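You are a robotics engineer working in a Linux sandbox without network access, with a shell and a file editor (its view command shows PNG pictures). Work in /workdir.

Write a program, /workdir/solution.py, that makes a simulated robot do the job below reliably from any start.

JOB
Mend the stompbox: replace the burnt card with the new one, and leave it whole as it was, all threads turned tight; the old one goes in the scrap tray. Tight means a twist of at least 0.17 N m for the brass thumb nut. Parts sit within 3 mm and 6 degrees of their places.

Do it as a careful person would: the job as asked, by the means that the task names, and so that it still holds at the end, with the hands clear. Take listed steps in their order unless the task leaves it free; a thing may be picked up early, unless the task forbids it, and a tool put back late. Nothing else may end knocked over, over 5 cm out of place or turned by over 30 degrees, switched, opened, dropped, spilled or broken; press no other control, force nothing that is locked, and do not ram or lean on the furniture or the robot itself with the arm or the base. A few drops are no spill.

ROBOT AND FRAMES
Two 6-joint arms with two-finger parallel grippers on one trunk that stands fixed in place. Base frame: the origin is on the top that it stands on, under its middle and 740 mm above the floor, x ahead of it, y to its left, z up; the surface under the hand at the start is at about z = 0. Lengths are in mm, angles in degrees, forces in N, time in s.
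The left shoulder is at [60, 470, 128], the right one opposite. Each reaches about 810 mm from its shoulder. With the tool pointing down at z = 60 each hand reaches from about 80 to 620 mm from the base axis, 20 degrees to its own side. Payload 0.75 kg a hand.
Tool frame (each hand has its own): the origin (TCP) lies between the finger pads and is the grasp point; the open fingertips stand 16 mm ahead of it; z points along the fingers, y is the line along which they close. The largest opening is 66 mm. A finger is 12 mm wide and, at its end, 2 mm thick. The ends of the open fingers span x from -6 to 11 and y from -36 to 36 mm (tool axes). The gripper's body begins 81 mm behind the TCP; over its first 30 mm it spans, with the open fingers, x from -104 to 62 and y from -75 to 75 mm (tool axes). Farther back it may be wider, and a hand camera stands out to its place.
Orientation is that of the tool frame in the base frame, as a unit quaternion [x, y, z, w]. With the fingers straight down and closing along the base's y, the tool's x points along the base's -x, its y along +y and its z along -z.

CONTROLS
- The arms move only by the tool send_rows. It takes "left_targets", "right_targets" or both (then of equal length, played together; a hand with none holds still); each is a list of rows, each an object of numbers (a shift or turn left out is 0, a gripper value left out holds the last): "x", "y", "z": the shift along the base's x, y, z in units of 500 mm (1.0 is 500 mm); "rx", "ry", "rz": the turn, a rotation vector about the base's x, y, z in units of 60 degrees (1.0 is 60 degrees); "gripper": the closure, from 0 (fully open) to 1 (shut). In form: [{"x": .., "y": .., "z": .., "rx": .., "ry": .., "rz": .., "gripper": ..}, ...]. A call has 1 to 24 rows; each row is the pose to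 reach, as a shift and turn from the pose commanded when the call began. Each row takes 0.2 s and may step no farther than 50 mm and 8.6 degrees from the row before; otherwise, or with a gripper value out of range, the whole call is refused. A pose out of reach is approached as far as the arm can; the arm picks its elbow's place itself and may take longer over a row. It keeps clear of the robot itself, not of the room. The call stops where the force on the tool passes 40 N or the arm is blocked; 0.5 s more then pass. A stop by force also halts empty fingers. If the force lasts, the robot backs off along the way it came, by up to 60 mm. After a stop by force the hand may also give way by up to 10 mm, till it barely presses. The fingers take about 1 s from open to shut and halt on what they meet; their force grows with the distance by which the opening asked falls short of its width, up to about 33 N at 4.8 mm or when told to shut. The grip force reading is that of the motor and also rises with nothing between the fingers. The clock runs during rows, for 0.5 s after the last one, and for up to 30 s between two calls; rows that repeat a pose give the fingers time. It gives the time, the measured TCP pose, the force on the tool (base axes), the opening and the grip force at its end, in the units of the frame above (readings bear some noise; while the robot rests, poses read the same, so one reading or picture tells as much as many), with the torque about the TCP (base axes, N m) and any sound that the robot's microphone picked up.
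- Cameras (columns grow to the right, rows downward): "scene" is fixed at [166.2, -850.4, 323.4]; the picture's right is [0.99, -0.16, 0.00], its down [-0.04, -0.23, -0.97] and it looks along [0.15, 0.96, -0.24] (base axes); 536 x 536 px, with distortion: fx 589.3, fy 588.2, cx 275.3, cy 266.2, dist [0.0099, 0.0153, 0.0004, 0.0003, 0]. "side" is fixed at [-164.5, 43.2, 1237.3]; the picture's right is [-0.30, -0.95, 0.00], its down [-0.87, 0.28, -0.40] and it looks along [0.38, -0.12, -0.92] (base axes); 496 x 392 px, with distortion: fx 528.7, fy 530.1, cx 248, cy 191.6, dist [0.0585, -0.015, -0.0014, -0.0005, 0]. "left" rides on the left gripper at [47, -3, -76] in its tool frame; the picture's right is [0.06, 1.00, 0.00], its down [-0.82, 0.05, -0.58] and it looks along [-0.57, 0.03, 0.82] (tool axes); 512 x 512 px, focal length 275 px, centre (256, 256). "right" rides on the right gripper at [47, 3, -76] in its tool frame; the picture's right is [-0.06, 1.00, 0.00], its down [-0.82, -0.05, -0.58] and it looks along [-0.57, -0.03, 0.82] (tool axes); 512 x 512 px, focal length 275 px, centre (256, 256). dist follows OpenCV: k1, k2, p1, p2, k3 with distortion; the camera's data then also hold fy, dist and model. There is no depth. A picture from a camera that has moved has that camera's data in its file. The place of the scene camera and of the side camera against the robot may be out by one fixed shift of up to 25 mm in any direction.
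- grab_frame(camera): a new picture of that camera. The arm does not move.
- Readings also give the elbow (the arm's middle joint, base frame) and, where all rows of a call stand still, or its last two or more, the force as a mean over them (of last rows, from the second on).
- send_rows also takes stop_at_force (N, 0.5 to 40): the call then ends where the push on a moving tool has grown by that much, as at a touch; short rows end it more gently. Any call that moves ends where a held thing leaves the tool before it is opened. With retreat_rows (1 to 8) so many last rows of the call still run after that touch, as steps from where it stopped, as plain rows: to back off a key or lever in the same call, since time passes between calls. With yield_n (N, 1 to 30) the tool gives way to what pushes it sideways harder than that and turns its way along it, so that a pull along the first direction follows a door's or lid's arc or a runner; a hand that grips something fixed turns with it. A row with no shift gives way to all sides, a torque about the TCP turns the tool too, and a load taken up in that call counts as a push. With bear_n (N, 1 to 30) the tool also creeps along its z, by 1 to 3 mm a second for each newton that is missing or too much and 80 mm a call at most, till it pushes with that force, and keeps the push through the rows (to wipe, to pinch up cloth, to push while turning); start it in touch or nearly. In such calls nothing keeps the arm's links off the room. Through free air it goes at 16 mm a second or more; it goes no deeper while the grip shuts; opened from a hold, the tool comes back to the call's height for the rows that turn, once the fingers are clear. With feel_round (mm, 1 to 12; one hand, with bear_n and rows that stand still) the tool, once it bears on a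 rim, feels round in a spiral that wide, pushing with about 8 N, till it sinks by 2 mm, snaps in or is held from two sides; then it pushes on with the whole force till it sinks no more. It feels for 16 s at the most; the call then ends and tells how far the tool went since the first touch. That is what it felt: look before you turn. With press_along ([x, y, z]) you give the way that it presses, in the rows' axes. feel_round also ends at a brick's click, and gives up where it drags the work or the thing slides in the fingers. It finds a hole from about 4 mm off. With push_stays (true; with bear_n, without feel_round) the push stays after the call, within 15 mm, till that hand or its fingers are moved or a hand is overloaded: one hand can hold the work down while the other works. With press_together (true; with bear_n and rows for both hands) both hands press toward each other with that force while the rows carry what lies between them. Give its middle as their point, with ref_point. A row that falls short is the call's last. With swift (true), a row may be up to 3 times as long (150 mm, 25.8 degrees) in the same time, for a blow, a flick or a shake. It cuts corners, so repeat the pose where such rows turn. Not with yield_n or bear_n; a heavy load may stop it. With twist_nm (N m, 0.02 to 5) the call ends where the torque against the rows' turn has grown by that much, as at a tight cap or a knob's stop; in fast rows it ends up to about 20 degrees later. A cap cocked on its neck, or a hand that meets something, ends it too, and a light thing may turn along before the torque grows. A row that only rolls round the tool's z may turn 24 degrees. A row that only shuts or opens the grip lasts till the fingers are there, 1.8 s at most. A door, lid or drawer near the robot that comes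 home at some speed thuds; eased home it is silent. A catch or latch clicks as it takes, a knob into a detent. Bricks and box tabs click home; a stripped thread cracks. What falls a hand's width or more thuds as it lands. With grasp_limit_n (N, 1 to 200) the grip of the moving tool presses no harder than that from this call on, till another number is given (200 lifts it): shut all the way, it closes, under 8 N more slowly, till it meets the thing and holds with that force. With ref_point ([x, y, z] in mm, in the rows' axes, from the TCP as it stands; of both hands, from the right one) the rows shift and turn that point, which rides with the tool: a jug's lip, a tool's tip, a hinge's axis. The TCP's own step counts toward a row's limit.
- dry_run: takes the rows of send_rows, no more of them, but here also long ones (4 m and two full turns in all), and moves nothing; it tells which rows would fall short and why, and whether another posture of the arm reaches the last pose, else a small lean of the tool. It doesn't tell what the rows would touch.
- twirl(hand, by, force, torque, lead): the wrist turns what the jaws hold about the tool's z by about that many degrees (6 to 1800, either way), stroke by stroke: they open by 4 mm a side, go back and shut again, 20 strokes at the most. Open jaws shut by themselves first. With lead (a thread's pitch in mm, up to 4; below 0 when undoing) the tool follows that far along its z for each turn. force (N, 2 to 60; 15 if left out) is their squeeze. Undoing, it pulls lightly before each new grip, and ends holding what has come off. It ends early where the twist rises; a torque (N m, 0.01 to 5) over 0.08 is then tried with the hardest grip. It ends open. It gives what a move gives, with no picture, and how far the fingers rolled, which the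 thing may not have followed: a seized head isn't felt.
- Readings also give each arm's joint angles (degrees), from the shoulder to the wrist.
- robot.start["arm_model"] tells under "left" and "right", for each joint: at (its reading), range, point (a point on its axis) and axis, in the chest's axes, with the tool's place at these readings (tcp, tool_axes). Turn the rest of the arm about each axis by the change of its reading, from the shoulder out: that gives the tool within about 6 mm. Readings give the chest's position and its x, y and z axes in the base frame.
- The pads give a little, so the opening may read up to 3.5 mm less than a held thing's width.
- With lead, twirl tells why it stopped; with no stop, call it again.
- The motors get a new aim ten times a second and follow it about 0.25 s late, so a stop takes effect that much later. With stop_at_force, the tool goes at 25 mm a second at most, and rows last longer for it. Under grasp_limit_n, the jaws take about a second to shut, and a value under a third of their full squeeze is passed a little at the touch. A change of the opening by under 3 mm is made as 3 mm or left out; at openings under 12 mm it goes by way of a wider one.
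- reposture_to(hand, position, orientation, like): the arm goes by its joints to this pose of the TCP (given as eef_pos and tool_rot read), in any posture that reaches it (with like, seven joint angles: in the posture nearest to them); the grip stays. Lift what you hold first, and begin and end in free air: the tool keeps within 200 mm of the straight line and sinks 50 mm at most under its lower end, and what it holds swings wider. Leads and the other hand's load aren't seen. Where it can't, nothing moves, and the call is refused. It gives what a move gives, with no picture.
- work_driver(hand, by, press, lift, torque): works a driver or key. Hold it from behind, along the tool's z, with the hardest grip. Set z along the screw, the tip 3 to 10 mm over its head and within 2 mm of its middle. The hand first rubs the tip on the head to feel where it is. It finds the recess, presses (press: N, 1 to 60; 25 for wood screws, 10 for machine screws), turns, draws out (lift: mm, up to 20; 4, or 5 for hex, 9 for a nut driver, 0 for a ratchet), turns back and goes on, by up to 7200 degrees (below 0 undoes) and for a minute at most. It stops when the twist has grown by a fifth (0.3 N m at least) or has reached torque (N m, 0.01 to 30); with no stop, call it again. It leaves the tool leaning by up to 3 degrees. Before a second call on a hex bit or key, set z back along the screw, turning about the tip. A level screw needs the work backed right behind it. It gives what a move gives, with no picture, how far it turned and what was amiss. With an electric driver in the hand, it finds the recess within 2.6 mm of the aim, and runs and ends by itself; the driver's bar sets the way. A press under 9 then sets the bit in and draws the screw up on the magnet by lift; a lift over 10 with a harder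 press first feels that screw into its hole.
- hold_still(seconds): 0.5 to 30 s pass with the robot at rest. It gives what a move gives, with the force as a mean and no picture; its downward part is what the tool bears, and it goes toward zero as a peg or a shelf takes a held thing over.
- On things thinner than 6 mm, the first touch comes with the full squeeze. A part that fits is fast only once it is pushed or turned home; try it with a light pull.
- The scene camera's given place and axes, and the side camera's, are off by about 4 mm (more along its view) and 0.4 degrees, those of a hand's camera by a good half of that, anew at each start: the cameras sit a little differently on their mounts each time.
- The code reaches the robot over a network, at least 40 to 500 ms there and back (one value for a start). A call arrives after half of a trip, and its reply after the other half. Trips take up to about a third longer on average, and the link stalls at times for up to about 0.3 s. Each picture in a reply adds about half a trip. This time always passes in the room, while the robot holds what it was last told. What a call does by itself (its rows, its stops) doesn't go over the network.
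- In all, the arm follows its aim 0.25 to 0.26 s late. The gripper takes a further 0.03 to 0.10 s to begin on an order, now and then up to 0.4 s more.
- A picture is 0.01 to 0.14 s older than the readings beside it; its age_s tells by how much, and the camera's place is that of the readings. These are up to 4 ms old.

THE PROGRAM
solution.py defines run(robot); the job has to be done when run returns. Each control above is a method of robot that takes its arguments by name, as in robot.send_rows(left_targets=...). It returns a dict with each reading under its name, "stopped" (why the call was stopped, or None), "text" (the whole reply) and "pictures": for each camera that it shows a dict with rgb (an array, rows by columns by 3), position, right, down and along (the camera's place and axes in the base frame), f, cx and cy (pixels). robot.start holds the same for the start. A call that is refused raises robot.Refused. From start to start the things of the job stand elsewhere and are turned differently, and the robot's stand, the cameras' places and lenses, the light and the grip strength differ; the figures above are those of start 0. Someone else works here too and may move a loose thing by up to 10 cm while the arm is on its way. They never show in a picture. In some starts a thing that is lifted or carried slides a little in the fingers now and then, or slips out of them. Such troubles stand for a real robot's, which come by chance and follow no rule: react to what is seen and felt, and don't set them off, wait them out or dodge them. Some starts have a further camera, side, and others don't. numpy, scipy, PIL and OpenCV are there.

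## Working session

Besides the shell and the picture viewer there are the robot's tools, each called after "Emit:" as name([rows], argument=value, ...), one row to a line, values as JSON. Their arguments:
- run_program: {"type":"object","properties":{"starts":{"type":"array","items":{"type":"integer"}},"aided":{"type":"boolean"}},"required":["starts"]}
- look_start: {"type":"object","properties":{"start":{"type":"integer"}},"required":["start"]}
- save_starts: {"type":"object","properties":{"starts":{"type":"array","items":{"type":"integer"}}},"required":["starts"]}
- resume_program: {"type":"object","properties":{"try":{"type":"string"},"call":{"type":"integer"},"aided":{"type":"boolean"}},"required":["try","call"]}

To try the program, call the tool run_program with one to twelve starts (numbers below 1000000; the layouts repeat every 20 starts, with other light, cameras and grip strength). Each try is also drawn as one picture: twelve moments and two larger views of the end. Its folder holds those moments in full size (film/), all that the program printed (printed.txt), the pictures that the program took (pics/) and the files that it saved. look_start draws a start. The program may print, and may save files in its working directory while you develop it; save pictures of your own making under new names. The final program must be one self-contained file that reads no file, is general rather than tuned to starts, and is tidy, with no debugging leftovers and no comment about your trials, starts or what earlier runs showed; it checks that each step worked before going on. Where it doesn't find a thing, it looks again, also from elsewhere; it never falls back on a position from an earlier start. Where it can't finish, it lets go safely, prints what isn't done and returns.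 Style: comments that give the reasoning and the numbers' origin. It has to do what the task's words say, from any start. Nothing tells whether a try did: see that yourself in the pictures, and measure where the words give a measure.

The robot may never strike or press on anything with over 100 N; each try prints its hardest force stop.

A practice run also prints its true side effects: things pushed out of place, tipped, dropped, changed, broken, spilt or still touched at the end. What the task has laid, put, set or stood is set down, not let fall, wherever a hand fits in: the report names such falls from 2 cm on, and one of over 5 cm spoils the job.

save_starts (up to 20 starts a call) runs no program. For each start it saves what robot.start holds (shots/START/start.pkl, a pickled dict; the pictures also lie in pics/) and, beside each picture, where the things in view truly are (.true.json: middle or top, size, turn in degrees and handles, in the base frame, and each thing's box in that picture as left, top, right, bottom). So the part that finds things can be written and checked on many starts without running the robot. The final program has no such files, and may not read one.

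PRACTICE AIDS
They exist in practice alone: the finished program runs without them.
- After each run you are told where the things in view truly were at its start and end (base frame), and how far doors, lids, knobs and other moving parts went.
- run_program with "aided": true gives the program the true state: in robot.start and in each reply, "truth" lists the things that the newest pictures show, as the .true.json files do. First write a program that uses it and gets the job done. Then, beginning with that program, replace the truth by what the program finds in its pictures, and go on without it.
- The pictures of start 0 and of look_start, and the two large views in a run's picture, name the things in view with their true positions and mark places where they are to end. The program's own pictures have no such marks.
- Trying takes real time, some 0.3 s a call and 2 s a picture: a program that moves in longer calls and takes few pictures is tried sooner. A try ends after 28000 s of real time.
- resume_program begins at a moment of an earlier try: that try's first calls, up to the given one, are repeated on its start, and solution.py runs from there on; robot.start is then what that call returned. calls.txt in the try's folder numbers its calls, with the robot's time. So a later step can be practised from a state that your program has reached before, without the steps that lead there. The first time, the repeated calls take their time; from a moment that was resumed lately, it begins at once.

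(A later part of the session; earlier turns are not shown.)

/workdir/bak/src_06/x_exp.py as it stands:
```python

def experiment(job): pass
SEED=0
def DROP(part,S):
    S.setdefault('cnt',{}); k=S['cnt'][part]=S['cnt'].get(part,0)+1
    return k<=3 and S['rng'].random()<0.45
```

Emit:
run_program(starts=[21,33,28,36], aided=true)

```text
start 21: the program ran to its end; ended at 722 s after 321 calls; force stops 0; side effects: none; picture: runs/040_start21/film.png
truly, at the start (base frame, mm): stompbox middle [396.0, 21.0, 29.0], turned -98.0 degrees; stompbox cover middle [428.0, 16.0, 28.0], turned -98.0 degrees; new card middle [353.0, 229.0, 22.0], turned -91.0 degrees; brass thumb nut middle [436.0, 72.0, 55.0], turned -98.0 degrees; brass thumb nut middle [421.0, -39.0, 55.0], turned -98.0 degrees; scrap tray top [348.0, -203.0, 4.0], turned -80.0 degrees; spares board middle [341.0, 229.0, 8.0], turned -91.0 degrees; scrap tray middle [348.0, -203.0, 13.0], turned -80.0 degrees; stompbox leaflet middle [616.0, 0.0, 133.0], turned -80.0 degrees; red synth plug middle [320.0, 456.0, 7.0], turned -90.0 degrees; red synth plug middle [320.0, 480.0, 7.0], turned -90.0 degrees; red synth lead middle [436.0, 468.0, 2.0]; blue synth plug middle [320.0, -481.0, 7.0], turned -90.0 degrees; blue synth lead middle [436.0, -468.0, 2.0]; yellow synth plug middle [320.0, 502.0, 7.0], turned -90.0 degrees
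truly, at the end (base frame, mm): stompbox middle [395.0, 24.0, 29.0], turned -96.0 degrees; stompbox cover middle [216.0, 43.0, 19.0], turned -97.0 degrees; new card middle [443.0, 25.0, 27.0], turned -106.0 degrees; brass thumb nut middle [461.0, 145.0, 9.0], turned 140.0 degrees; brass thumb nut middle [272.0, -88.0, 9.0], turned 128.0 degrees; burnt card middle [351.0, -204.0, 17.0], turned -81.0 degrees; scrap tray top [348.0, -203.0, 4.0], turned -80.0 degrees; spares board middle [341.0, 229.0, 8.0], turned -91.0 degrees; red synth plug middle [320.0, 456.0, 7.0], turned -90.0 degrees; blue synth plug middle [320.0, -455.0, 7.0], turned -90.0 degrees; blue synth plug middle [320.0, -481.0, 7.0], turned -90.0 degrees; scrap tray middle [348.0, -203.0, 13.0], turned -80.0 degrees; green synth plug middle [320.0, -501.0, 7.0], turned -90.0 degrees; purple synth plug middle [320.0, 573.0, 7.0], turned -90.0 degrees; red synth lead middle [436.0, 468.0, 2.0]; blue synth lead middle [436.0, -468.0, 2.0]
Setback: the burnt card slipped out of the fingers.
Setback: the new card slipped out of the fingers.
Setback: the fingers can't get at the new card.
Setback: the fingers can't get at the new card.
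Setback: the fingers can't get at the new card.
Setback: the fingers can't get at the new card.
Setback: the fingers can't get at the new card.
Setback: the fingers can't get at the new card.
Setback: the fingers can't get at the new card.
Not done: plug in the new card; put the cover back; tighten the first nut; tighten the second nut; see that the burnt card is still in the tray.

start 33: the program ran to its end; ended at 2010 s after 1116 calls; force stops 0; side effects: none; picture: runs/040_start33/film.png
truly, at the start (base frame, mm): stompbox middle [359.0, 25.0, 29.0], turned -61.0 degrees; stompbox cover middle [388.0, 41.0, 28.0], turned -61.0 degrees; new card middle [306.0, 229.0, 22.0], turned -81.0 degrees; brass thumb nut middle [361.0, 90.0, 55.0], turned -61.0 degrees; brass thumb nut middle [415.0, -9.0, 55.0], turned -61.0 degrees; scrap tray top [313.0, -226.0, 4.0], turned -81.0 degrees; spares board middle [294.0, 227.0, 8.0], turned -81.0 degrees; scrap tray middle [313.0, -226.0, 13.0], turned -81.0 degrees; stompbox leaflet middle [590.0, -29.0, 133.0], turned -96.0 degrees; red synth lead middle [386.0, 468.0, 2.0]; red synth plug middle [270.0, 455.0, 7.0], turned -90.0 degrees; red synth plug middle [270.0, 480.0, 7.0], turned -90.0 degrees; yellow synth plug middle [270.0, 502.0, 7.0], turned -90.0 degrees; yellow synth lead middle [386.0, 514.0, 2.0]; yellow synth plug middle [270.0, 526.0, 7.0], turned -90.0 degrees; purple synth plug middle [270.0, 548.0, 7.0], turned -90.0 degrees
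truly, at the end (base frame, mm): stompbox middle [349.0, 17.0, 29.0], turned -60.0 degrees; stompbox cover middle [378.0, 32.0, 28.0], turned -59.0 degrees; new card middle [378.0, 33.0, 22.0], turned -61.0 degrees; brass thumb nut middle [350.0, 82.0, 55.0], turned 100.0 degrees; brass thumb nut middle [406.0, -15.0, 55.0], turned 133.0 degrees; burnt card middle [311.0, -225.0, 17.0], turned -80.0 degrees; scrap tray top [313.0, -226.0, 4.0], turned -81.0 degrees; red synth plug middle [270.0, 455.0, 7.0], turned -90.0 degrees; spares board middle [294.0, 227.0, 8.0], turned -81.0 degrees; blue synth plug middle [270.0, -456.0, 7.0], turned -90.0 degrees; scrap tray middle [313.0, -226.0, 13.0], turned -81.0 degrees; red synth plug middle [270.0, 480.0, 7.0], turned -90.0 degrees; blue synth plug middle [270.0, -481.0, 7.0], turned -90.0 degrees; yellow synth plug middle [270.0, 502.0, 7.0], turned -90.0 degrees; green synth plug middle [270.0, -502.0, 7.0], turned -90.0 degrees; yellow synth plug middle [270.0, 526.0, 7.0], turned -90.0 degrees
Setback: the burnt card slipped out of the fingers.
Setback: the burnt card doesn't stand where it was set down.
Setback: the new card slipped out of the fingers.
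Setback: the cover slipped out of the fingers.
Setback: the thumb nut slipped out of the fingers.
Setback: the left hand met something on its way.
Setback: the left hand met something on its way.
Setback: the left hand met something on its way.
Setback: the thumb nut slipped out of the fingers.
The stompbox is mended.

start 28: the program ran to its end; ended at 1519 s after 866 calls; force stops 0; side effects: none; picture: runs/040_start28/film.png
truly, at the start (base frame, mm): stompbox middle [344.0, 72.0, 29.0], turned -139.0 degrees; stompbox cover middle [366.0, 47.0, 28.0], turned -139.0 degrees; new card middle [303.0, 274.0, 22.0], turned -109.0 degrees; brass thumb nut middle [408.0, 84.0, 55.0], turned -139.0 degrees; brass thumb nut middle [323.0, 10.0, 55.0], turned -139.0 degrees; scrap tray top [292.0, -156.0, 4.0], turned -80.0 degrees; scrap tray middle [292.0, -156.0, 13.0], turned -80.0 degrees; spares board middle [292.0, 278.0, 8.0], turned -109.0 degrees; stompbox leaflet middle [573.0, 29.0, 133.0], turned -91.0 degrees; red synth lead middle [386.0, 518.0, 2.0]; red synth plug middle [270.0, 505.0, 7.0], turned -90.0 degrees; red synth plug middle [270.0, 530.0, 7.0], turned -90.0 degrees; yellow synth lead middle [386.0, 564.0, 2.0]; yellow synth plug middle [270.0, 552.0, 7.0], turned -90.0 degrees; blue synth plug middle [270.0, -406.0, 7.0], turned -90.0 degrees; yellow synth plug middle [270.0, 576.0, 7.0], turned -90.0 degrees
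truly, at the end (base frame, mm): stompbox middle [349.0, 88.0, 29.0], turned -147.0 degrees; stompbox cover middle [367.0, 60.0, 28.0], turned -147.0 degrees; new card middle [367.0, 60.0, 22.0], turned -147.0 degrees; brass thumb nut middle [414.0, 91.0, 55.0], turned -113.0 degrees; brass thumb nut middle [320.0, 30.0, 55.0], turned 75.0 degrees; burnt card middle [297.0, -168.0, 17.0], turned -74.0 degrees; scrap tray top [292.0, -156.0, 4.0], turned -80.0 degrees; spares board middle [292.0, 278.0, 8.0], turned -109.0 degrees; blue synth plug middle [270.0, -406.0, 7.0], turned -90.0 degrees; blue synth plug middle [270.0, -431.0, 7.0], turned -90.0 degrees; green synth plug middle [270.0, -452.0, 7.0], turned -90.0 degrees; green synth plug middle [270.0, -477.0, 7.0], turned -90.0 degrees; white synth plug middle [270.0, -498.0, 7.0], turned -90.0 degrees; red synth plug middle [270.0, 505.0, 7.0], turned -90.0 degrees; scrap tray middle [292.0, -156.0, 13.0], turned -80.0 degrees; white synth plug middle [270.0, -523.0, 7.0], turned -90.0 degrees
Setback: the burnt card slipped out of the fingers.
Setback: the left hand met something on its way.
Setback: the cover slipped out of the fingers.
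Setback: the thumb nut slipped out of the fingers.
Setback: the thumb nut slipped out of the fingers.
The stompbox is mended.

start 36: the program ran to its end; ended at 2125 s after 1023 calls; force stops 0; side effects: none; picture: runs/040_start36/film.png
truly, at the start (base frame, mm): stompbox middle [186.0, 14.0, 29.0], turned -52.0 degrees; stompbox cover middle [211.0, 35.0, 28.0], turned -52.0 degrees; new card middle [294.0, 211.0, 22.0], turned -88.0 degrees; brass thumb nut middle [177.0, 79.0, 55.0], turned -52.0 degrees; brass thumb nut middle [246.0, -9.0, 55.0], turned -52.0 degrees; scrap tray top [307.0, -187.0, 4.0], turned -70.0 degrees; scrap tray middle [307.0, -187.0, 13.0], turned -70.0 degrees; spares board middle [282.0, 210.0, 8.0], turned -88.0 degrees; stompbox leaflet middle [573.0, 17.0, 133.0], turned -78.0 degrees; red synth plug middle [270.0, 455.0, 7.0], turned -90.0 degrees; red synth lead middle [386.0, 468.0, 2.0]; red synth plug middle [270.0, 480.0, 7.0], turned -90.0 degrees; blue synth plug middle [270.0, -456.0, 7.0], turned -90.0 degrees; blue synth lead middle [386.0, -468.0, 2.0]; yellow synth plug middle [270.0, 502.0, 7.0], turned -90.0 degrees; blue synth plug middle [270.0, -481.0, 7.0], turned -90.0 degrees
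truly, at the end (base frame, mm): stompbox middle [186.0, 15.0, 29.0], turned -50.0 degrees; stompbox cover middle [211.0, 35.0, 28.0], turned -50.0 degrees; new card middle [212.0, 36.0, 22.0], turned -51.0 degrees; brass thumb nut middle [176.0, 79.0, 55.0], turned 156.0 degrees; brass thumb nut middle [248.0, -7.0, 55.0], turned 156.0 degrees; burnt card middle [309.0, -185.0, 17.0], turned -71.0 degrees; scrap tray top [307.0, -187.0, 4.0], turned -70.0 degrees; red synth plug middle [270.0, 455.0, 7.0], turned -90.0 degrees; spares board middle [282.0, 210.0, 8.0], turned -88.0 degrees; blue synth plug middle [270.0, -456.0, 7.0], turned -90.0 degrees; red synth plug middle [270.0, 480.0, 7.0], turned -90.0 degrees; blue synth plug middle [270.0, -481.0, 7.0], turned -90.0 degrees; scrap tray middle [307.0, -187.0, 13.0], turned -70.0 degrees; yellow synth plug middle [270.0, 502.0, 7.0], turned -90.0 degrees; green synth plug middle [270.0, -502.0, 7.0], turned -90.0 degrees; green synth plug middle [270.0, -527.0, 7.0], turned -90.0 degrees
Setback: the burnt card slipped out of the fingers.
Setback: the burnt card isn't between the fingers.
Setback: the burnt card isn't between the fingers.
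Setback: the burnt card isn't between the fingers.
Setback: the burnt card isn't between the fingers.
Setback: the burnt card isn't between the fingers.
Setback: the left hand met something on its way.
Setback: the new card slipped out of the fingers.
Setback: the cover slipped out of the fingers.
Setback: the thumb nut slipped out of the fingers.
Setback: the thumb nut won't go into its place.
The stompbox is mended.
```

```bash
cd /workdir && ls && wc -l src/* && cat build.sh && cat src/x_exp.py && cat tmp/resc.sh tmp/sum.sh && ls runs | tail -8
```

```text
__pycache__
bak
build.sh
dev
pics
runs
shots
solution.py
src
start0
tmp
  354 src/a_vis.py
  211 src/b_parts.py
  133 src/b_stray.py
  195 src/c_arm.py
  249 src/d_hand.py
  363 src/e_job.py
  273 src/e_mend.py
    8 src/x_exp.py
   64 src/z_dev.py
 1850 total
#!/bin/bash
# build.sh final | build.sh dev [RUN CALL]
cd /workdir
if [ "$1" = final ]; then cat src/[a-e]_*.py | grep -v '#D$' > solution.py
else cat src/[a-e]_*.py src/x_exp.py src/z_dev.py > solution.py
  if [ -n "$2" ]; then echo "REPLAY=('$2',$3)" >> solution.py; else echo "REPLAY=()" >> solution.py; fi
fi
python -m py_compile solution.py && wc -l solution.py

def experiment(job): pass
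SEED=1
def DROP(part,S):
    # late drops: near the end of the carry, at the hover or while seeking
    S.setdefault('cnt',{}); k=S['cnt'][part]=S['cnt'].get(part,0)+1
    if part.name=='burnt card': return S['rng'].uniform(5,16) if k==1 else None
    return S['rng'].uniform(8,32) if k==(1 if part.name=='new card' else 2) else None
#!/bin/bash
for d in /workdir/runs/$1*; do
  echo "== $(basename $d) $(tail -1 $d/log.txt | cut -c1-60) | $(tail -1 $d/printed.txt | cut -c1-70)"
  grep "SETBACK\|DROPPED\|coarse\|close \|any grip\|follow\|exact\|stray at\|  truth\|Error\|SHORT\|park tilt.*left [1-9][0-9]*\.[0-9]*$" $d/log.txt | grep -v "slipped out\|left the tool" | sed 's/truth .* lag [-0-9.]* /truth /; s/thumb nut/nut/g; s/  */ /g' | cut -c1-150
done
#!/bin/bash
# one line per run, and the setbacks
for d in /workdir/runs/$1*; do
  echo "== $(basename $d) $(tail -1 $d/log.txt | cut -c1-60) pecks $(grep -c peck $d/log.txt) | $(grep 'rim felt' $d/log.txt | awk '{printf "%s/%s ",$5,$7}')| sunk $(grep ' sunk' $d/log.txt | awk '{printf "%s ",$3}')| $(tail -1 $d/printed.txt | cut -c1-70)"
  grep "SETBACK\|SHORT\|LOST\|Error" $d/log.txt | cut -c1-170 | head -${2:-6}
done
038_start27
039_start21
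039_start24
039_start27
040_start21
040_start28
040_start33
040_start36
```

```bash
cd /workdir && cat src/e_job.py
```

```text
# ---------------------------------------------------------------- finding, fetching and setting down

# The pads' middle in the tool's frame.
PADS = (4, 0, 9)


class Bench:
    """The two hands and the things on the bench, with all that doesn't depend on the order of the job."""

    def __init__(self, robot):
        self.robot = robot
        self.hands = [Hand(robot, side) for side in ('left', 'right')]
        self.box = Thing('stompbox', BODY, dict(orange=70, brass=12, black=12, cream=8, burnt=12, table=45))
        self.cover = Cover('cover', COVER, dict(orange=70, black=12, table=45), period=180, grips=COVER_GRIPS)
        self.nuts = [Nut('thumb nut', NUT, dict(brass=30, table=30), period=0, whole=NUT_WHOLE, grips=NUT_GRIPS)
                     for _ in NUT_SEATS]
        self.burnt = Thing('burnt card', BURNT_CARD, dict(burnt=50, singed=10, blue=8, table=40), least=0.55,
                           grips=CARD_GRIPS)
        self.card = Thing('new card', NEW_CARD + BOARD, dict(green=35, wood=40, white=6, yellow=6, table=20),
                          whole=NEW_CARD, grips=CARD_GRIPS)
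        self.board = Thing('spares board', BOARD, dict(wood=60, table=40))
        self.tray = Tray('scrap tray', TRAY, {}, period=180)
        self.seats = {self.burnt: SEAT, self.card: SEAT, self.cover: SEAT, **dict(zip(self.nuts, NUT_SEATS))}
        self.fitted = [self.burnt, self.cover, *self.nuts]
        self.back = 425.0
        self.rebuild()

    def rebuild(self):
        """Give the box the shape that it has now."""
        cards = [part for part in self.fitted if part in (self.burnt, self.card)]
        shown = [part for part in self.fitted if part not in cards or self.cover not in self.fitted]
        inside = GAP if self.cover in shown else [] if cards else SOCKET
        shapes = [placed(NUT_TOP if part in self.nuts else part.shape, self.seats[part]) for part in shown]
        # Put back, the cover sits up to 1.3 mm off its place, so it alone is fitted; the body's edges would disagree.
        body = placed(BODY, np.eye(4), scope=0) if self.card in cards and self.cover in shown else BODY
        self.box.reshape(sum(shapes, body + inside))

    def obstacles(self, but):
        things = [self.box, self.board, self.tray, *self.seats]
        return [thing for thing in things
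                if thing is not but and thing not in self.fitted and thing.pose is not None and not thing.astray]

    def relief(self, but, margin):
        return Relief(self.obstacles(but), self.box.pose[2, 3], self.back, margin)

    def nearest(self, T):
        return min(self.hands, key=lambda hand: norm(T[:2, 3] - hand.shoulder[:2]))

    def keeper(self, part):
        """The hand that will need the part next."""
        return self.nearest(self.tray.pose if part is self.burnt else self.box.pose @ self.seats[part])

    def rest(self, hand):
        T = pose((200, 330 * hand.outward, 200)) @ DOWN
        if norm(between(hand.tool(), T)[:3]) > 20:
            hand.travel(T, opening=66)

    def use(self, hand):
        """Take the other hand out of the way."""
        for other in self.hands:
            if other is not hand:
                self.rest(other)
        return hand

    # ------------------------------------------------------------ finding

    def survey(self, thing, hands, height=0.0):
        """Search the bench from four places with each hand; each picture spans some 200 by 560 mm."""
        for hand in hands:
            self.use(hand)
            for x, y in ((260, 130), (170, 150), (350, 130), (260, 260)):
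                T = pose((x, y * hand.outward, 250)) @ DOWN
                if norm(between(hand.tool(), T)) > 15:
                    hand.travel(T)
                thing.pose = pose((x + 20, 120 * hand.outward, height))
                view = hand.look()
                hand.calibrate(view)
                if hand.sight(thing, 230, view):
                    return
        thing.pose = None
        raise Setback(f'the {thing.name} is nowhere in sight')

    def find_things(self):
        left, right = self.hands
        self.survey(self.box, [left, right])
        # The leaflet's foot is at least this far behind the box's middle.
        self.back = max(self.back, self.box.pose[0, 3] + 124)
        self.survey(self.card, [left, right], 9)
        self.board.pose = self.card.pose
        self.survey(self.tray, [right, left])

    def look_round(self, hand, thing):
        """Find a thing that isn't where it was from higher up, and tell whether it is in sight."""
        x, y = thing.pose[:2, 3]
        for ahead in (0, -90, 90):
            hand.travel(pose((np.clip(x + ahead, 190, 400), y, 230)) @ DOWN)
            if hand.sight(thing, 150):
                return True
        return False

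    def approach(self, hand, thing, goal, opening=None):
        """Bring the held part (or the tool) over the goal, a pose in the thing's frame, and sight the thing.

        From 130 mm up all of it shows. If it has been moved, the step has to be planned anew.
        """
        planned, loose = thing.pose, thing in self.seats
        for _ in range(3):
            above = thing.pose @ goal @ inv(hand.grip)
            hand.travel(raised(above, 130 - above[2, 3]), opening)
            if not (hand.sight(thing, 45) or not loose and self.look_round(hand, thing)):
                break
            if norm(between(planned, thing.pose)[[0, 1, 5]]) > 45:
                thing.astray = loose
                raise Setback(f'the {thing.name} has been moved')
            if norm(hand.offset(thing, goal)[[0, 1, 5]]) < 30 and hand.tool()[2, 3] < 150:
                return
        thing.astray = loose
        raise Setback(f"the {thing.name} can't be made out where it was")

    def reach_for(self, hand, thing, goal, opening):
        """Come down on the goal in stages, looking at each; the last one leaves 5 mm and more round the fingers."""
        self.approach(hand, thing, goal, opening)
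        hand.align(thing, raised(goal, 42), 3.0)
        hand.align(thing, raised(goal, 18), 1.5)
        hand.go(thing.pose @ goal, within=1.0, step=8)

    # ------------------------------------------------------------ planning

    def plan_grip(self, tools, poses):
        """The hand, and that one of these tool poses on a part, with which the part is best reached at all its poses."""
        def cost(option):
            hand, (rank, tool) = option
            wanted = [hand.reading(raised(T @ tool, up)) for T in poses for up in (0, 70)]
            spare, roll = min(map(hand.spare, wanted)), max(abs(hand.roll_at(T)) for T in wanted)
            return rank + 2 * max(0, 22 - spare) - 0.01 * spare + 0.02 * roll + 3 * max(0, roll - 150)

        best = min(((hand, option) for hand in self.hands for option in tools), key=cost)
        say('grip', best[0].side, best[1][0], 'cost %.0f' % cost(best))  #D
        return self.use(best[0]), best[1][1]

    def across(self, part):
        """Tool poses for the part's usual grip. Tipping the tool about its closing line gains up to 100 mm of reach."""
        return [(abs(pitch), pose(part.grips[0][0], turn=(0, pitch, 0)) @ pose(yaw=yaw) @ DOWN @ pose(np.negative(PADS)))
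                for pitch in range(-30, 31, 3) for yaw in (0, 180)]

    def on_nut(self, height):
        """Tool poses along a nut's axis, best with the camera over the box's body, which shows the most edges."""
        return [(abs(yaw - 90) / 10, pose((0, 0, height), yaw) @ DOWN) for yaw in (90, 60, 120)]

    def free_place(self, hand, part, near):
        """A place on the bench for the part, tilted as near is and close to it, with 45 mm of room all round."""
        x, y = np.meshgrid(np.arange(60, 520, 10), np.arange(-400, 400, 10))
        places = np.c_[x.ravel(), y.ravel(), 0 * x.ravel()]
        # The gripper's body needs 195 mm from the trunk, and an arm works from 195 to 555 mm from its shoulder.
        reach, later = (norm(places[:, :2] - other.shoulder[:2], axis=1) for other in (hand, self.keeper(part)))
        usable = np.min([norm(places, axis=1) - 150, reach - 150, 600 - reach], axis=0)
        cost = norm(places - near[:3, 3], axis=1) + (2 if part.period else 6) * np.maximum(later - 555, 0)
        relief, choices = self.relief(part, 9), []
        for turn in range(-180, 180, 30):
            T = pose(yaw=turn) @ pose(-near[:3, 3]) @ near
            points = places[:, None] + apply(T, part.bounds)
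            # The leads lie beyond y = 405.
            room = np.min([thing.gaps(points) for thing in self.obstacles(part)]
                          + [self.back + 10 - points[..., 0], 430 - np.abs(points[..., 1])], axis=(0, 2))
            worth = 20 * np.minimum(np.minimum(room, usable), 45) - cost - 0.5 * abs(turn)
            T = raised(T, -points[0, :, 2].min())
            if hand.part:
                body = apply(raised(T, relief.floor) @ inv(hand.grip), hand_points(66)[::3])
                worth += 20 * np.minimum(relief.room(places[:, None] + body) + 5, 0)
            choices += [(worth[k], pose(places[k]) @ T) for k in np.argsort(-worth)[:40:4]]
        for worth, place in sorted(choices, key=lambda choice: -choice[0]):
            if not hand.part or hand.can(hand.reading(hand.reachable(place @ inv(hand.grip), 9))):
                say('free place', part.name, place[:2, 3], '%.0f' % yaw_of(place), 'worth %.0f' % worth, 'in box', apply(inv(self.box.pose), place[:3, 3])[:2])  #D
                return place
        raise Setback(f'there is no room for the {part.name}')

    # ------------------------------------------------------------ carrying

    def carry(self, hand, goal):
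        """Take the held part to the goal, 22 to 34 mm over whatever lies beneath, so that it can't fall far."""
        tools = [hand.tool(hand.forward(joints)[0])
                 for joints in hand.path(hand.reading(hand.reachable(goal @ inv(hand.grip))), 10)]
        # Two hands may disagree on a thing's place by 20 mm.
        relief, points = self.relief(hand.part, 20), np.vstack([apply(hand.grip, hand.part.bounds), hand_points(hand.width)])
        heights = np.array([T[2, 3] + 22 - relief.clearance(apply(T, points)) for T in tools])
        heights = maximum_filter1d(heights[-1] + 12 * np.ceil((heights - heights[-1] - 3) / 12), 3, mode='nearest')
        last = len(tools) - 1
        corners = [(0, heights[0])]
        for k in np.flatnonzero(np.diff(heights)):
            corners += [(k + (heights[k] > heights[k + 1]), height) for height in heights[k:k + 2]]
        say('carry', [(k, int(h)) for k, h in corners], last)  #D
        for k, height in corners + [(last, heights[last])]:
            T = raised(tools[k], height - tools[k][2, 3])
            if norm(between(hand.tool(), T)) > 8:
                hand.go(T, step=20)
        hand.go(goal @ inv(hand.grip), step=10)

    def set_down(self, hand, place):
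        """Stand the held part at the place. The readings' height is out by up to 10 mm, so feel for the top."""
        part = hand.part
        self.carry(hand, raised(place, 25))
        hand.look()
        hand.go(raised(place, 13) @ inv(hand.grip), within=2.0, step=8)
        if not hand.lower(28):
            raise Setback(f'the {part.name} met nothing to stand on')
        hand.relax()
        hand.release(min(hand.width + 16, 66))
        part.pose, part.astray = levelled(part.pose), True
        part.reshape(NUT if part in self.nuts else part.whole)
        hand.go(hand.tool() @ pose((0, 0, -35)), step=10)
        if not hand.sight(part):
            raise Setback(f"the {part.name} doesn't stand where it was set down")
        part.astray = False

    def park(self, hand):
        """Set the held part down close by, as upright as the gripper's room over the bench allows."""
        now, tool = hand.tool() @ hand.grip, hand.tool() @ inv(DOWN)
        turn = righting(turned(tool, righting(now)))
        for tilt in (50, 45, 40, 30, 20, 0):
            near = turned(turned(now, righting(now)), turn * max(0, 1 - tilt / (norm(turn) + 1e-9)))
            if apply(near @ inv(hand.grip), hand_points(hand.width))[:, 2].min() > apply(near, hand.part.bounds)[:, 2].min() - 1:
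                break
        say('park tilt', norm(turn), tilt, 'left', norm(righting(near)))  #D
        self.set_down(hand, self.free_place(hand, hand.part, near))

    def take(self, hand, part, width):
        hand.hold(part, width)
        if part.shape is not part.whole and part is self.card:
            self.board.pose = part.pose
        part.astray = False
        part.reshape(NUT_TOP if part in self.nuts else part.whole)
        hand.go(raised(hand.tool(), 20), step=5)

    def pick(self, hand, part, tool):
        width = part.grips[0][2]
        part.astray = True
        self.reach_for(hand, part, tool, min(width + 16, 66))
        self.take(hand, part, width)

    # ------------------------------------------------------------ a part that has fallen or been moved

    def scan(self, hand, part, T):
        """Look from this pose, and measure anew the other things that show well."""
        hand.travel(T, 66)
        view = hand.look()
        free = view.clear()
        for thing in self.obstacles(part):
            seen = apply(hand.in_view(thing), thing.bounds)
            x, y = np.clip(view.pixels(seen), 0, view.size - 1).astype(int).T
            if free[y, x].mean() > 0.7 and norm(seen.mean(axis=0)) < 330:
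                hand.sight(thing, 30, view)
        view.pose = hand.tool() @ hand.mount
        return view

    def close_views(self, hand, part, middle):
        """Pictures from three sides, 25 degrees from the vertical; the trunk may be in the way of one."""
        views = []
        for yaw in (70, -70, 0):
            with suppress(Setback):
                T = pose(middle + (0, 0, 50 + max(40, part.size)), yaw) @ pose((-25, 0, 0)) @ DOWN
                views.append(self.scan(hand, part, T))
        return views

    def find_stray(self, part, stray):
        """Search round where the part was lost, and look closely at whatever is like it. Gives the hand that found it."""
        x, y = part.pose[:2, 3]
        for ahead, aside in ((0, 0), (-70, 60), (70, -60), (-70, -60), (70, 60), (0, 170), (0, -170), (0, 0)):
            spot = np.array([min(x + ahead, self.back), np.clip(y + aside, -350, 350), 0])
            hand = self.use(self.nearest(pose(spot)))
            above = np.r_[min(spot[0], self.back - 30), spot[1], 0]
            view = self.scan(hand, part, raised(pose(above * max(1, 190 / norm(above))), 200) @ DOWN)
            T, vote = stray.locate([view], self.relief(part, 3), spot, 130)
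            say('  #%d coarse' % (len(LOG) - 1), part.name, '%.2f' % vote, apply(T, stray.middle), 'tilt %.0f' % norm(righting(T))); strayed(part, view, T)  #D
            # A card gets a vote of 0.1 to 0.4, but so may a shadow: only its edges prove it. A nut gets 0.35 and more.
            hand = self.nearest(T)
            if vote < 0.05 or norm(T[:2, 3] - hand.shoulder[:2]) < 150:
                continue
            views = self.close_views(self.use(hand), part, apply(T, stray.middle))
            if views:
                T, vote = stray.locate(views, self.relief(part, 3), apply(T, stray.middle), 30, 20000)
                exact = part.resolve(views, T, self.obstacles(part))
                say('  #%d close' % (len(LOG) - 1), part.name, '%.2f' % vote, apply(T, stray.middle), 'tilt %.0f' % norm(righting(T)), exact is not None and part.dbg); strayed(part, views[-1], T)  #D
                if vote > 0.25 if part in self.nuts else exact is not None:
                    T = T if exact is None else exact
                    # The cover looks the same from both ends; it is taken to have turned the shorter way.
                    part.pose = T @ pose(yaw=180 * (part is self.cover and T[:3, 0] @ part.pose[:3, 0] < 0))
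                    return hand
        raise Setback(f'the {part.name} is nowhere in sight')

    def any_grip(self, hand, part):
        """The grip on a part that lies anyhow which keeps clearest and rights it best.

        Gives the tool's pose on the part, the width there, and the turn of up to 25 degrees that the
        squeeze is to give the part, in case that no grip square to it can be reached.
        """
        relief, options = self.relief(part, 3), []
        for rank, (point, closing, width) in enumerate(part.grips):
            frame = pose(point)
            frame[:3, :3] = np.roll(np.linalg.svd([closing])[2], 1, axis=0).T
            frame[:3, 0] = np.cross(frame[:3, 1], frame[:3, 2])
            points = np.vstack([hand_points(width + 5), hand_points(min(width + 14, 66))])
            up = part.pose[2, :3]
            slope, axis = np.degrees(np.arcsin(np.clip(up @ closing, -0.42, 0.42))), np.cross(up, closing)
            for pitch, yaw, eased in product(range(0, 360, 10), (0, 180), (0, slope)[:1 + int(abs(slope) > 8)]):
                tool = frame @ pose(turn=(0, pitch, 0)) @ pose(yaw=yaw) @ pose(np.negative(PADS))
                squeeze = pose(point, turn=eased * axis / (norm(axis) + 1e-9)) @ pose(np.negative(point))
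                T = part.pose @ squeeze @ tool
                tilt, against = (np.degrees(np.arccos(np.clip(-M[2, 2], -1, 1))) for M in (T, tool))
                if tilt > 51 or any(np.any(np.all(apply(tool, points) @ solid.normals.T < solid.offsets + 1.3, axis=1))
                                    for solid in part.whole):
                    continue
                clear = min(relief.room(apply(T, points - (0, 0, back))) for back in (0, 15, 30, 45))
                cost = 2 * max(0, against - 45) + 0.4 * (tilt + against) + 8 * max(0, 4 - clear) + 2 * abs(eased)
                cost += 3 * rank * bool(part.period) + 0.03 * abs(hand.roll_at(T))
                options += [(cost, T, tool, width, squeeze)] * bool(clear > -6)
        for cost, T, tool, width, squeeze in sorted(options, key=lambda option: option[0]):
            if all(hand.can(hand.reading(T @ pose((0, 0, -back)))) for back in (0, 45)):
                say('any grip cost %.0f' % cost, width, 'tilt %.0f against %.0f squeeze %.0f' % (norm(righting(T @ DOWN)), norm(righting(tool @ DOWN)), norm(between(np.eye(4), squeeze)[3:])))  #D
                return tool, width, squeeze
        raise Setback(f"the fingers can't get at the {part.name}")

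    def in_tray(self, part):
        return self.tray.gaps(apply(part.pose, part.bounds)).max() < 0

    def rescue(self, part):
        """Find the part, and see that it stands upright on the bench, in the clear and within reach."""
        part.reshape(NUT if part in self.nuts else part.whole)
        stray = Stray(part.whole)
        hand = self.find_stray(part, stray)
        room = min(thing.gaps(apply(part.pose, part.bounds)).min() for thing in self.obstacles(part))
        reach = norm(part.pose[:2, 3] - self.keeper(part).shoulder[:2])
        say('  stray at', part.pose[:3, 3], 'tilt %.0f room %.0f reach %.0f' % (norm(righting(part.pose)), room, reach)); rep(hand, '  truth', (part.name, 'brass ' + part.name))  #D
        if part in self.nuts and self.cover in self.fitted and part.pose[2, 2] > 0.9 and (
                norm(between(self.box.pose @ self.seats[part], part.pose)[:3]) < 14):
            # It is on its stud, maybe by some turns of the thread, so it has to be unscrewed.
            self.fitted.append(part)
            self.rebuild()
            part.astray = False
            return
        if part is self.burnt and self.in_tray(part) or (
                norm(righting(part.pose)) < 6 and room > 25 and 195 < reach < 570 and hand.sight(part)):
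            part.astray = False
            return
        tool, width, squeeze = self.any_grip(hand, part)
        # Tilting the tool shifts it by up to 6 mm against its readings, so the part is measured once more from close by.
        top = max(64, apply(part.pose, part.bounds)[:, 2].max() + 20)
        hand.travel(part.pose @ squeeze @ tool @ pose((0, 0, -45)), min(width + 14, 66), top)
        view = hand.look()
        view.pose = hand.tool() @ hand.mount
        T, vote = stray.follow(view, self.relief(part, 3), part.pose)
        say('  #%d follow' % (len(LOG) - 1), '%.2f' % vote, between(part.pose, T)[:3]); strayed(part, view, T)  #D
        exact = part.sharpen([view], [T, part.pose], self.obstacles(part)) if part.period else None
        say('   exact', exact is not None and between(part.pose, exact)); strayed(part, view, T if exact is None else exact)  #D
        if exact is None and vote < 0.08:
            raise Setback(f"the {part.name} isn't where it was seen")
        part.pose = (T if exact is None else exact) @ squeeze
        for back in (33, 22, 11, 0):
            hand.go(part.pose @ tool @ pose((0, 0, -back)), within=1.5, step=6)
        self.take(hand, part, width)
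        hand.look()
        self.park(hand)
```

```bash
cd /workdir && cat src/e_mend.py
```

```text
# ---------------------------------------------------------------- the job

class Job(Bench):
    def take_from_box(self, hand, part):
        part.pose = self.box.pose @ self.seats[part]
        hand.hold(part, part.grips[0][2])
        self.fitted.remove(part)
        self.rebuild()

    def leave_on_box(self, hand, opening):
        self.fitted.append(hand.part)
        self.rebuild()
        hand.relax()
        hand.release(opening)

    def pinch(self, hand, nut):
        """Shut the fingers on a nut that ought to be on its stud."""
        hand.set_opening(0)
        if not hand.spans(25):
            self.fitted.remove(nut)
            self.rebuild()
            nut.pose, nut.astray = self.box.pose @ self.seats[nut], True
            raise Setback("the thumb nut isn't on its stud")

    # ------------------------------------------------------------ taking apart

    def take_off_nut(self, nut):
        if nut not in self.fitted:
            return
        seat = self.seats[nut]
        hand, tool = self.plan_grip(self.on_nut(24.5), [self.box.pose @ seat])
        self.reach_for(hand, self.box, seat @ tool, 36)
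        hand.align(self.box, seat @ tool, 1.1)
        # The thread is 6 turns long, and a stroke makes 300 of the wrist's 350 degrees.
        height = hand.read[2, 3]
        for stroke in range(8):
            hand.wind(150, 36, height + 0.4 * stroke)
            self.pinch(hand, nut)
            hand.roll(-300)
            rep(hand, '   stroke')  #D
        nut.reshape(NUT_TOP)
        self.take_from_box(hand, nut)
        hand.grip = inv(hand.tool()) @ raised(nut.pose, 6)
        start = hand.tool()
        hand.go(raised(start, 12), step=4)
        if hand.tool()[2, 3] < start[2, 3] + 4:
            self.leave_on_box(hand, 36)
            raise Setback('the thumb nut is still on its thread')
        self.park(hand)

    def take_off_cover(self):
        if self.cover not in self.fitted:
            return
        seat = self.box.pose @ SEAT
        place = self.free_place(self.nearest(seat), self.cover, seat)
        hand, tool = self.plan_grip(self.across(self.cover), [seat, place])
        self.reach_for(hand, self.box, SEAT @ tool, 66)
        self.take_from_box(hand, self.cover)
        # The holes leave the studs after 12 mm; the walls then pass the card with 5 mm to spare.
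        hand.go(raised(hand.tool(), 15), step=5)
        hand.go(self.box.pose @ raised(SEAT, 60) @ inv(hand.grip), step=10)
        self.set_down(hand, place)

    def pull_card(self, hand):
        """A straight pull would lift the box; rocking the card about its connector frees it at about 20 degrees."""
        start, hinge, hand.heard = hand.tool(), self.box.pose @ pose((0, 33, 12)), ''
        for angle in (*range(4, 33, 4), 20, 8):
            hand.bear([hand.reading(hinge @ pose(turn=(-angle, 0, 0)) @ inv(hinge) @ start)], -5)
            rep(hand, '   pry %d' % angle)  #D
            if 'pop' in hand.heard:
                hand.go(raised(start, 15), step=5)
                return
            if not hand.spans(17.7):
                break
        self.leave_on_box(hand, 34)
        hand.go(raised(start, 15), step=5)
        raise Setback("the burnt card didn't come out of its socket")

    def is_scrapped(self, hand):
        """Measure the tray, and tell whether the burnt card is in it."""
        hand.travel(pose((*self.tray.pose[:2, 3], 170)) @ DOWN, 66)
        if not (hand.sight(self.tray, 45) or self.look_round(hand, self.tray)):
            raise Setback('the scrap tray is nowhere in sight')
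        if self.burnt in self.fitted:
            return False
        hand.sight(self.burnt, 45, hand.view)
        return self.in_tray(self.burnt)

    def scrap_card(self):
        card = self.burnt
        source = self.box.pose @ SEAT if card in self.fitted else card.pose
        hand, tool = self.plan_grip(self.across(card), [source, pose(self.tray.pose[:3, 3], yaw_of(source))])
        # The held card would hide the tray, so that is measured first.
        if self.is_scrapped(hand):
            return
        if card in self.fitted:
            self.reach_for(hand, self.box, SEAT @ tool, 34)
            self.take_from_box(hand, card)
            self.pull_card(hand)
        else:
            self.pick(hand, card, tool)
        places = [self.tray.pose @ pose((0, 0, 4), yaw) for yaw in (0, 180)]
        self.set_down(hand, min(places, key=lambda T: abs(wrap(yaw_of(T) - yaw_of(source))) + abs(hand.roll_at(T @ tool))))
        if not self.is_scrapped(hand):
            raise Setback("the burnt card isn't inside the tray")

    # ------------------------------------------------------------ putting together

    def insert(self, part, tools, hover, rim, play):
        """Fetch the part and start it in its seat. Gives the hand, and how far the part has sunk past the rim.

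        A held part hides most of the box, so the empty hand measures the box first, from the very same pose.
        """
        seat = self.seats[part]
        hand, tool = self.plan_grip(tools, [self.box.pose @ seat] + [part.pose] * bool(part.period))
        self.approach(hand, self.box, seat @ tool, 66)
        hand.align(self.box, raised(seat @ tool, hover), 3.0)
        if part in self.nuts:
            box = hand.in_view(self.box)
            stud = hand.view.fit(STUD, box @ seat, (1, 1, 0.01, 0.01, 0.01, 0.01), (4, 3, 2), (0, 0, 0), [(COVER, box @ SEAT)])
            say('   stud', stud.share, stud.count, (inv(box @ seat) @ stud.T)[:2, 3])  #D
            seat = inv(box) @ stud.T if stud.share > 0.6 else seat
            turns = [pose(part.pose[:3, 3], yaw_of(self.box.pose) + yaw) for yaw in (0, 60, -60)]
            part.pose = min(turns, key=lambda T: max(abs(hand.roll_at(T @ tool)), 150))
        self.pick(hand, part, tool)
        hand.look()
        self.carry(hand, self.box.pose @ raised(seat, hover))
        try:
            hand.align(self.box, raised(seat, hover), 2.0)
        except Setback:
            if hand.part:
                self.look_round(hand, self.box)
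            raise
        hand.heard = ''
        return hand, hand.seek(self.box, seat, rim, play)

    def fit_card(self):
        hand, sunk = self.insert(self.card, self.across(self.card), hover=50, rim=7, play=0.6)
        say('sunk %.1f' % sunk)  #D
        for force in range(8, 33, 4):
            if 'snap' not in hand.heard:
                hand.check_grip()
                hand.bear([hand.read], force)
                rep(hand, '   bear %d' % force); say('   offset', hand.offset(self.box, SEAT))  #D
        if 'snap' not in hand.heard:
            raise Setback("the new card didn't snap into its socket")
        self.leave_on_box(hand, 34)

    def fit_cover(self):
        self.take_off_cover()
        hand, sunk = self.insert(self.cover, self.across(self.cover), hover=58, rim=12, play=1.0)
        say('sunk %.1f' % sunk)  #D
        if sunk < 9.5:
            raise Setback("the cover didn't go all the way down")
        self.leave_on_box(hand, 66)

    def fit_nut(self, nut):
        self.take_off_nut(nut)
        hand, sunk = self.insert(nut, self.on_nut(20), hover=30, rim=10, play=0.6)
        # The nut may have slid in the fingers, but the strokes have to turn about its axis.
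        on_axis = hand.grip @ pose((0, 0, 20), yaw_of(inv(hand.grip) @ DOWN)) @ DOWN
        say('sunk %.1f' % sunk, 'off axis', between(np.eye(4), on_axis))  #D
        # The nut has 6 mm to go down. At this height the fingertips stay 7 mm over the cover.
        height = (hand.tool() @ on_axis)[2, 3] - 2.5
        self.leave_on_box(hand, 36)
        if norm(between(np.eye(4), on_axis)[[0, 1, 3, 4]]) > 2:
            hand.go(hand.tool() @ on_axis, within=1.0)
        # Seven strokes stop 60 degrees short of the thread's end. A stop at speed would come 20 degrees late.
        for stroke in range(7):
            hand.wind(-150, 36, height)
            self.pinch(hand, nut)
            if stroke < 2:
                hand.lean_on(3)
            free = hand.roll(300, twist_nm=0.15)
            rep(hand, '   stroke', ('brass thumb nut', 'stompbox'))  #D
            if stroke < 2 and free:
                hand.lean_on(-3)
            if not free and stroke < 5:
                raise Setback('the thumb nut binds before it is down')
        self.tighten(hand, nut, height)
        hand.set_opening(36)

    def tighten(self, hand, nut, height):
        """Turn in steps of 3 degrees, each of which adds 0.08 N m once the nut is down.

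        Stopping when three readings average 0.24 N m over the wrist's friction leaves about 0.3: well over the
        0.17 asked and under the 0.36 at which the pads slip.
        """
        hand.wind(-150, 36, height)
        friction = []
        for _ in range(9):
            hand.roll(3)
            friction.append(hand.twist())
        for _ in range(4):
            self.pinch(hand, nut)
            twists = []
            while hand.sense * hand.joints[5] < 155 and hand.spans(25):
                hand.roll(3)
                twists.append(hand.twist() - np.mean(friction[1:]))
                if sum(twists[-3:]) > 3 * 0.24 or sum(twists[-8:]) > 8 * 0.2:
                    say('tight', np.array(friction), len(twists), np.array(twists[-10:])); rep(hand, 'tight', ('brass thumb nut', 'stompbox'))  #D
                    return
            hand.wind(-150, 36, height)
        raise Setback("the thumb nut doesn't come tight")

    # ------------------------------------------------------------ the whole

    def free(self, hand):
        if hand.part is not None:
            hand.go(raised(hand.tool(), 15), step=5)
            self.park(hand)
        elif hand.tool()[2, 3] < 100:
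            hand.set_opening(min(hand.width + 14, 66))

    def attempt(self, step):
        """After a setback, free the hands, stand any stray part on the bench, and begin the step again.

        Eight rounds leave room for a part that lies upside down, which takes three to right.
        """
        for setbacks in range(8):
            try:
                if setbacks:
                    for hand in self.hands:
                        self.free(hand)
                    for part in self.seats:
                        if part.astray:
                            self.rescue(part)
                step()
                return True
            except (Setback, self.robot.Refused) as why:
                print(f'Setback: {why}.')
                say('SETBACK', why)  #D
        return False

    def withdraw(self):
        """Leave the hands empty and clear. A part that finds no free place is lowered on to whatever is under it."""
        for hand in self.hands:
            with suppress(Setback, self.robot.Refused):
                self.free(hand)
            with suppress(Setback, self.robot.Refused):
                if hand.part is not None:
                    hand.lower(hand.tool()[2, 3])
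                    hand.relax()
                    hand.release(min(hand.width + 16, 66))
            with suppress(Setback, self.robot.Refused):
                self.rest(hand)

    def run(self):
        first, second = self.nuts
        steps = [('find the box, the new card and the tray', self.find_things),
                 ('take off the first nut', lambda: self.take_off_nut(first)),
                 ('take off the second nut', lambda: self.take_off_nut(second)),
                 ('take off the cover', self.take_off_cover),
                 ('put the burnt card in the tray', self.scrap_card),
                 ('plug in the new card', self.fit_card),
                 ('put the cover back', self.fit_cover),
                 ('tighten the first nut', lambda: self.fit_nut(first)),
                 ('tighten the second nut', lambda: self.fit_nut(second)),
                 ('see that the burnt card is still in the tray', self.scrap_card)]
        try:
            while steps and self.attempt(steps[0][1]):
                mark(steps[0][0])  #D
                steps.pop(0)
        finally:
            self.withdraw()
            print('Not done: ' + '; '.join(name for name, _ in steps) + '.' if steps else 'The stompbox is mended.')
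        experiment(self)  #D


def run(robot):
    Job(robot).run()
```

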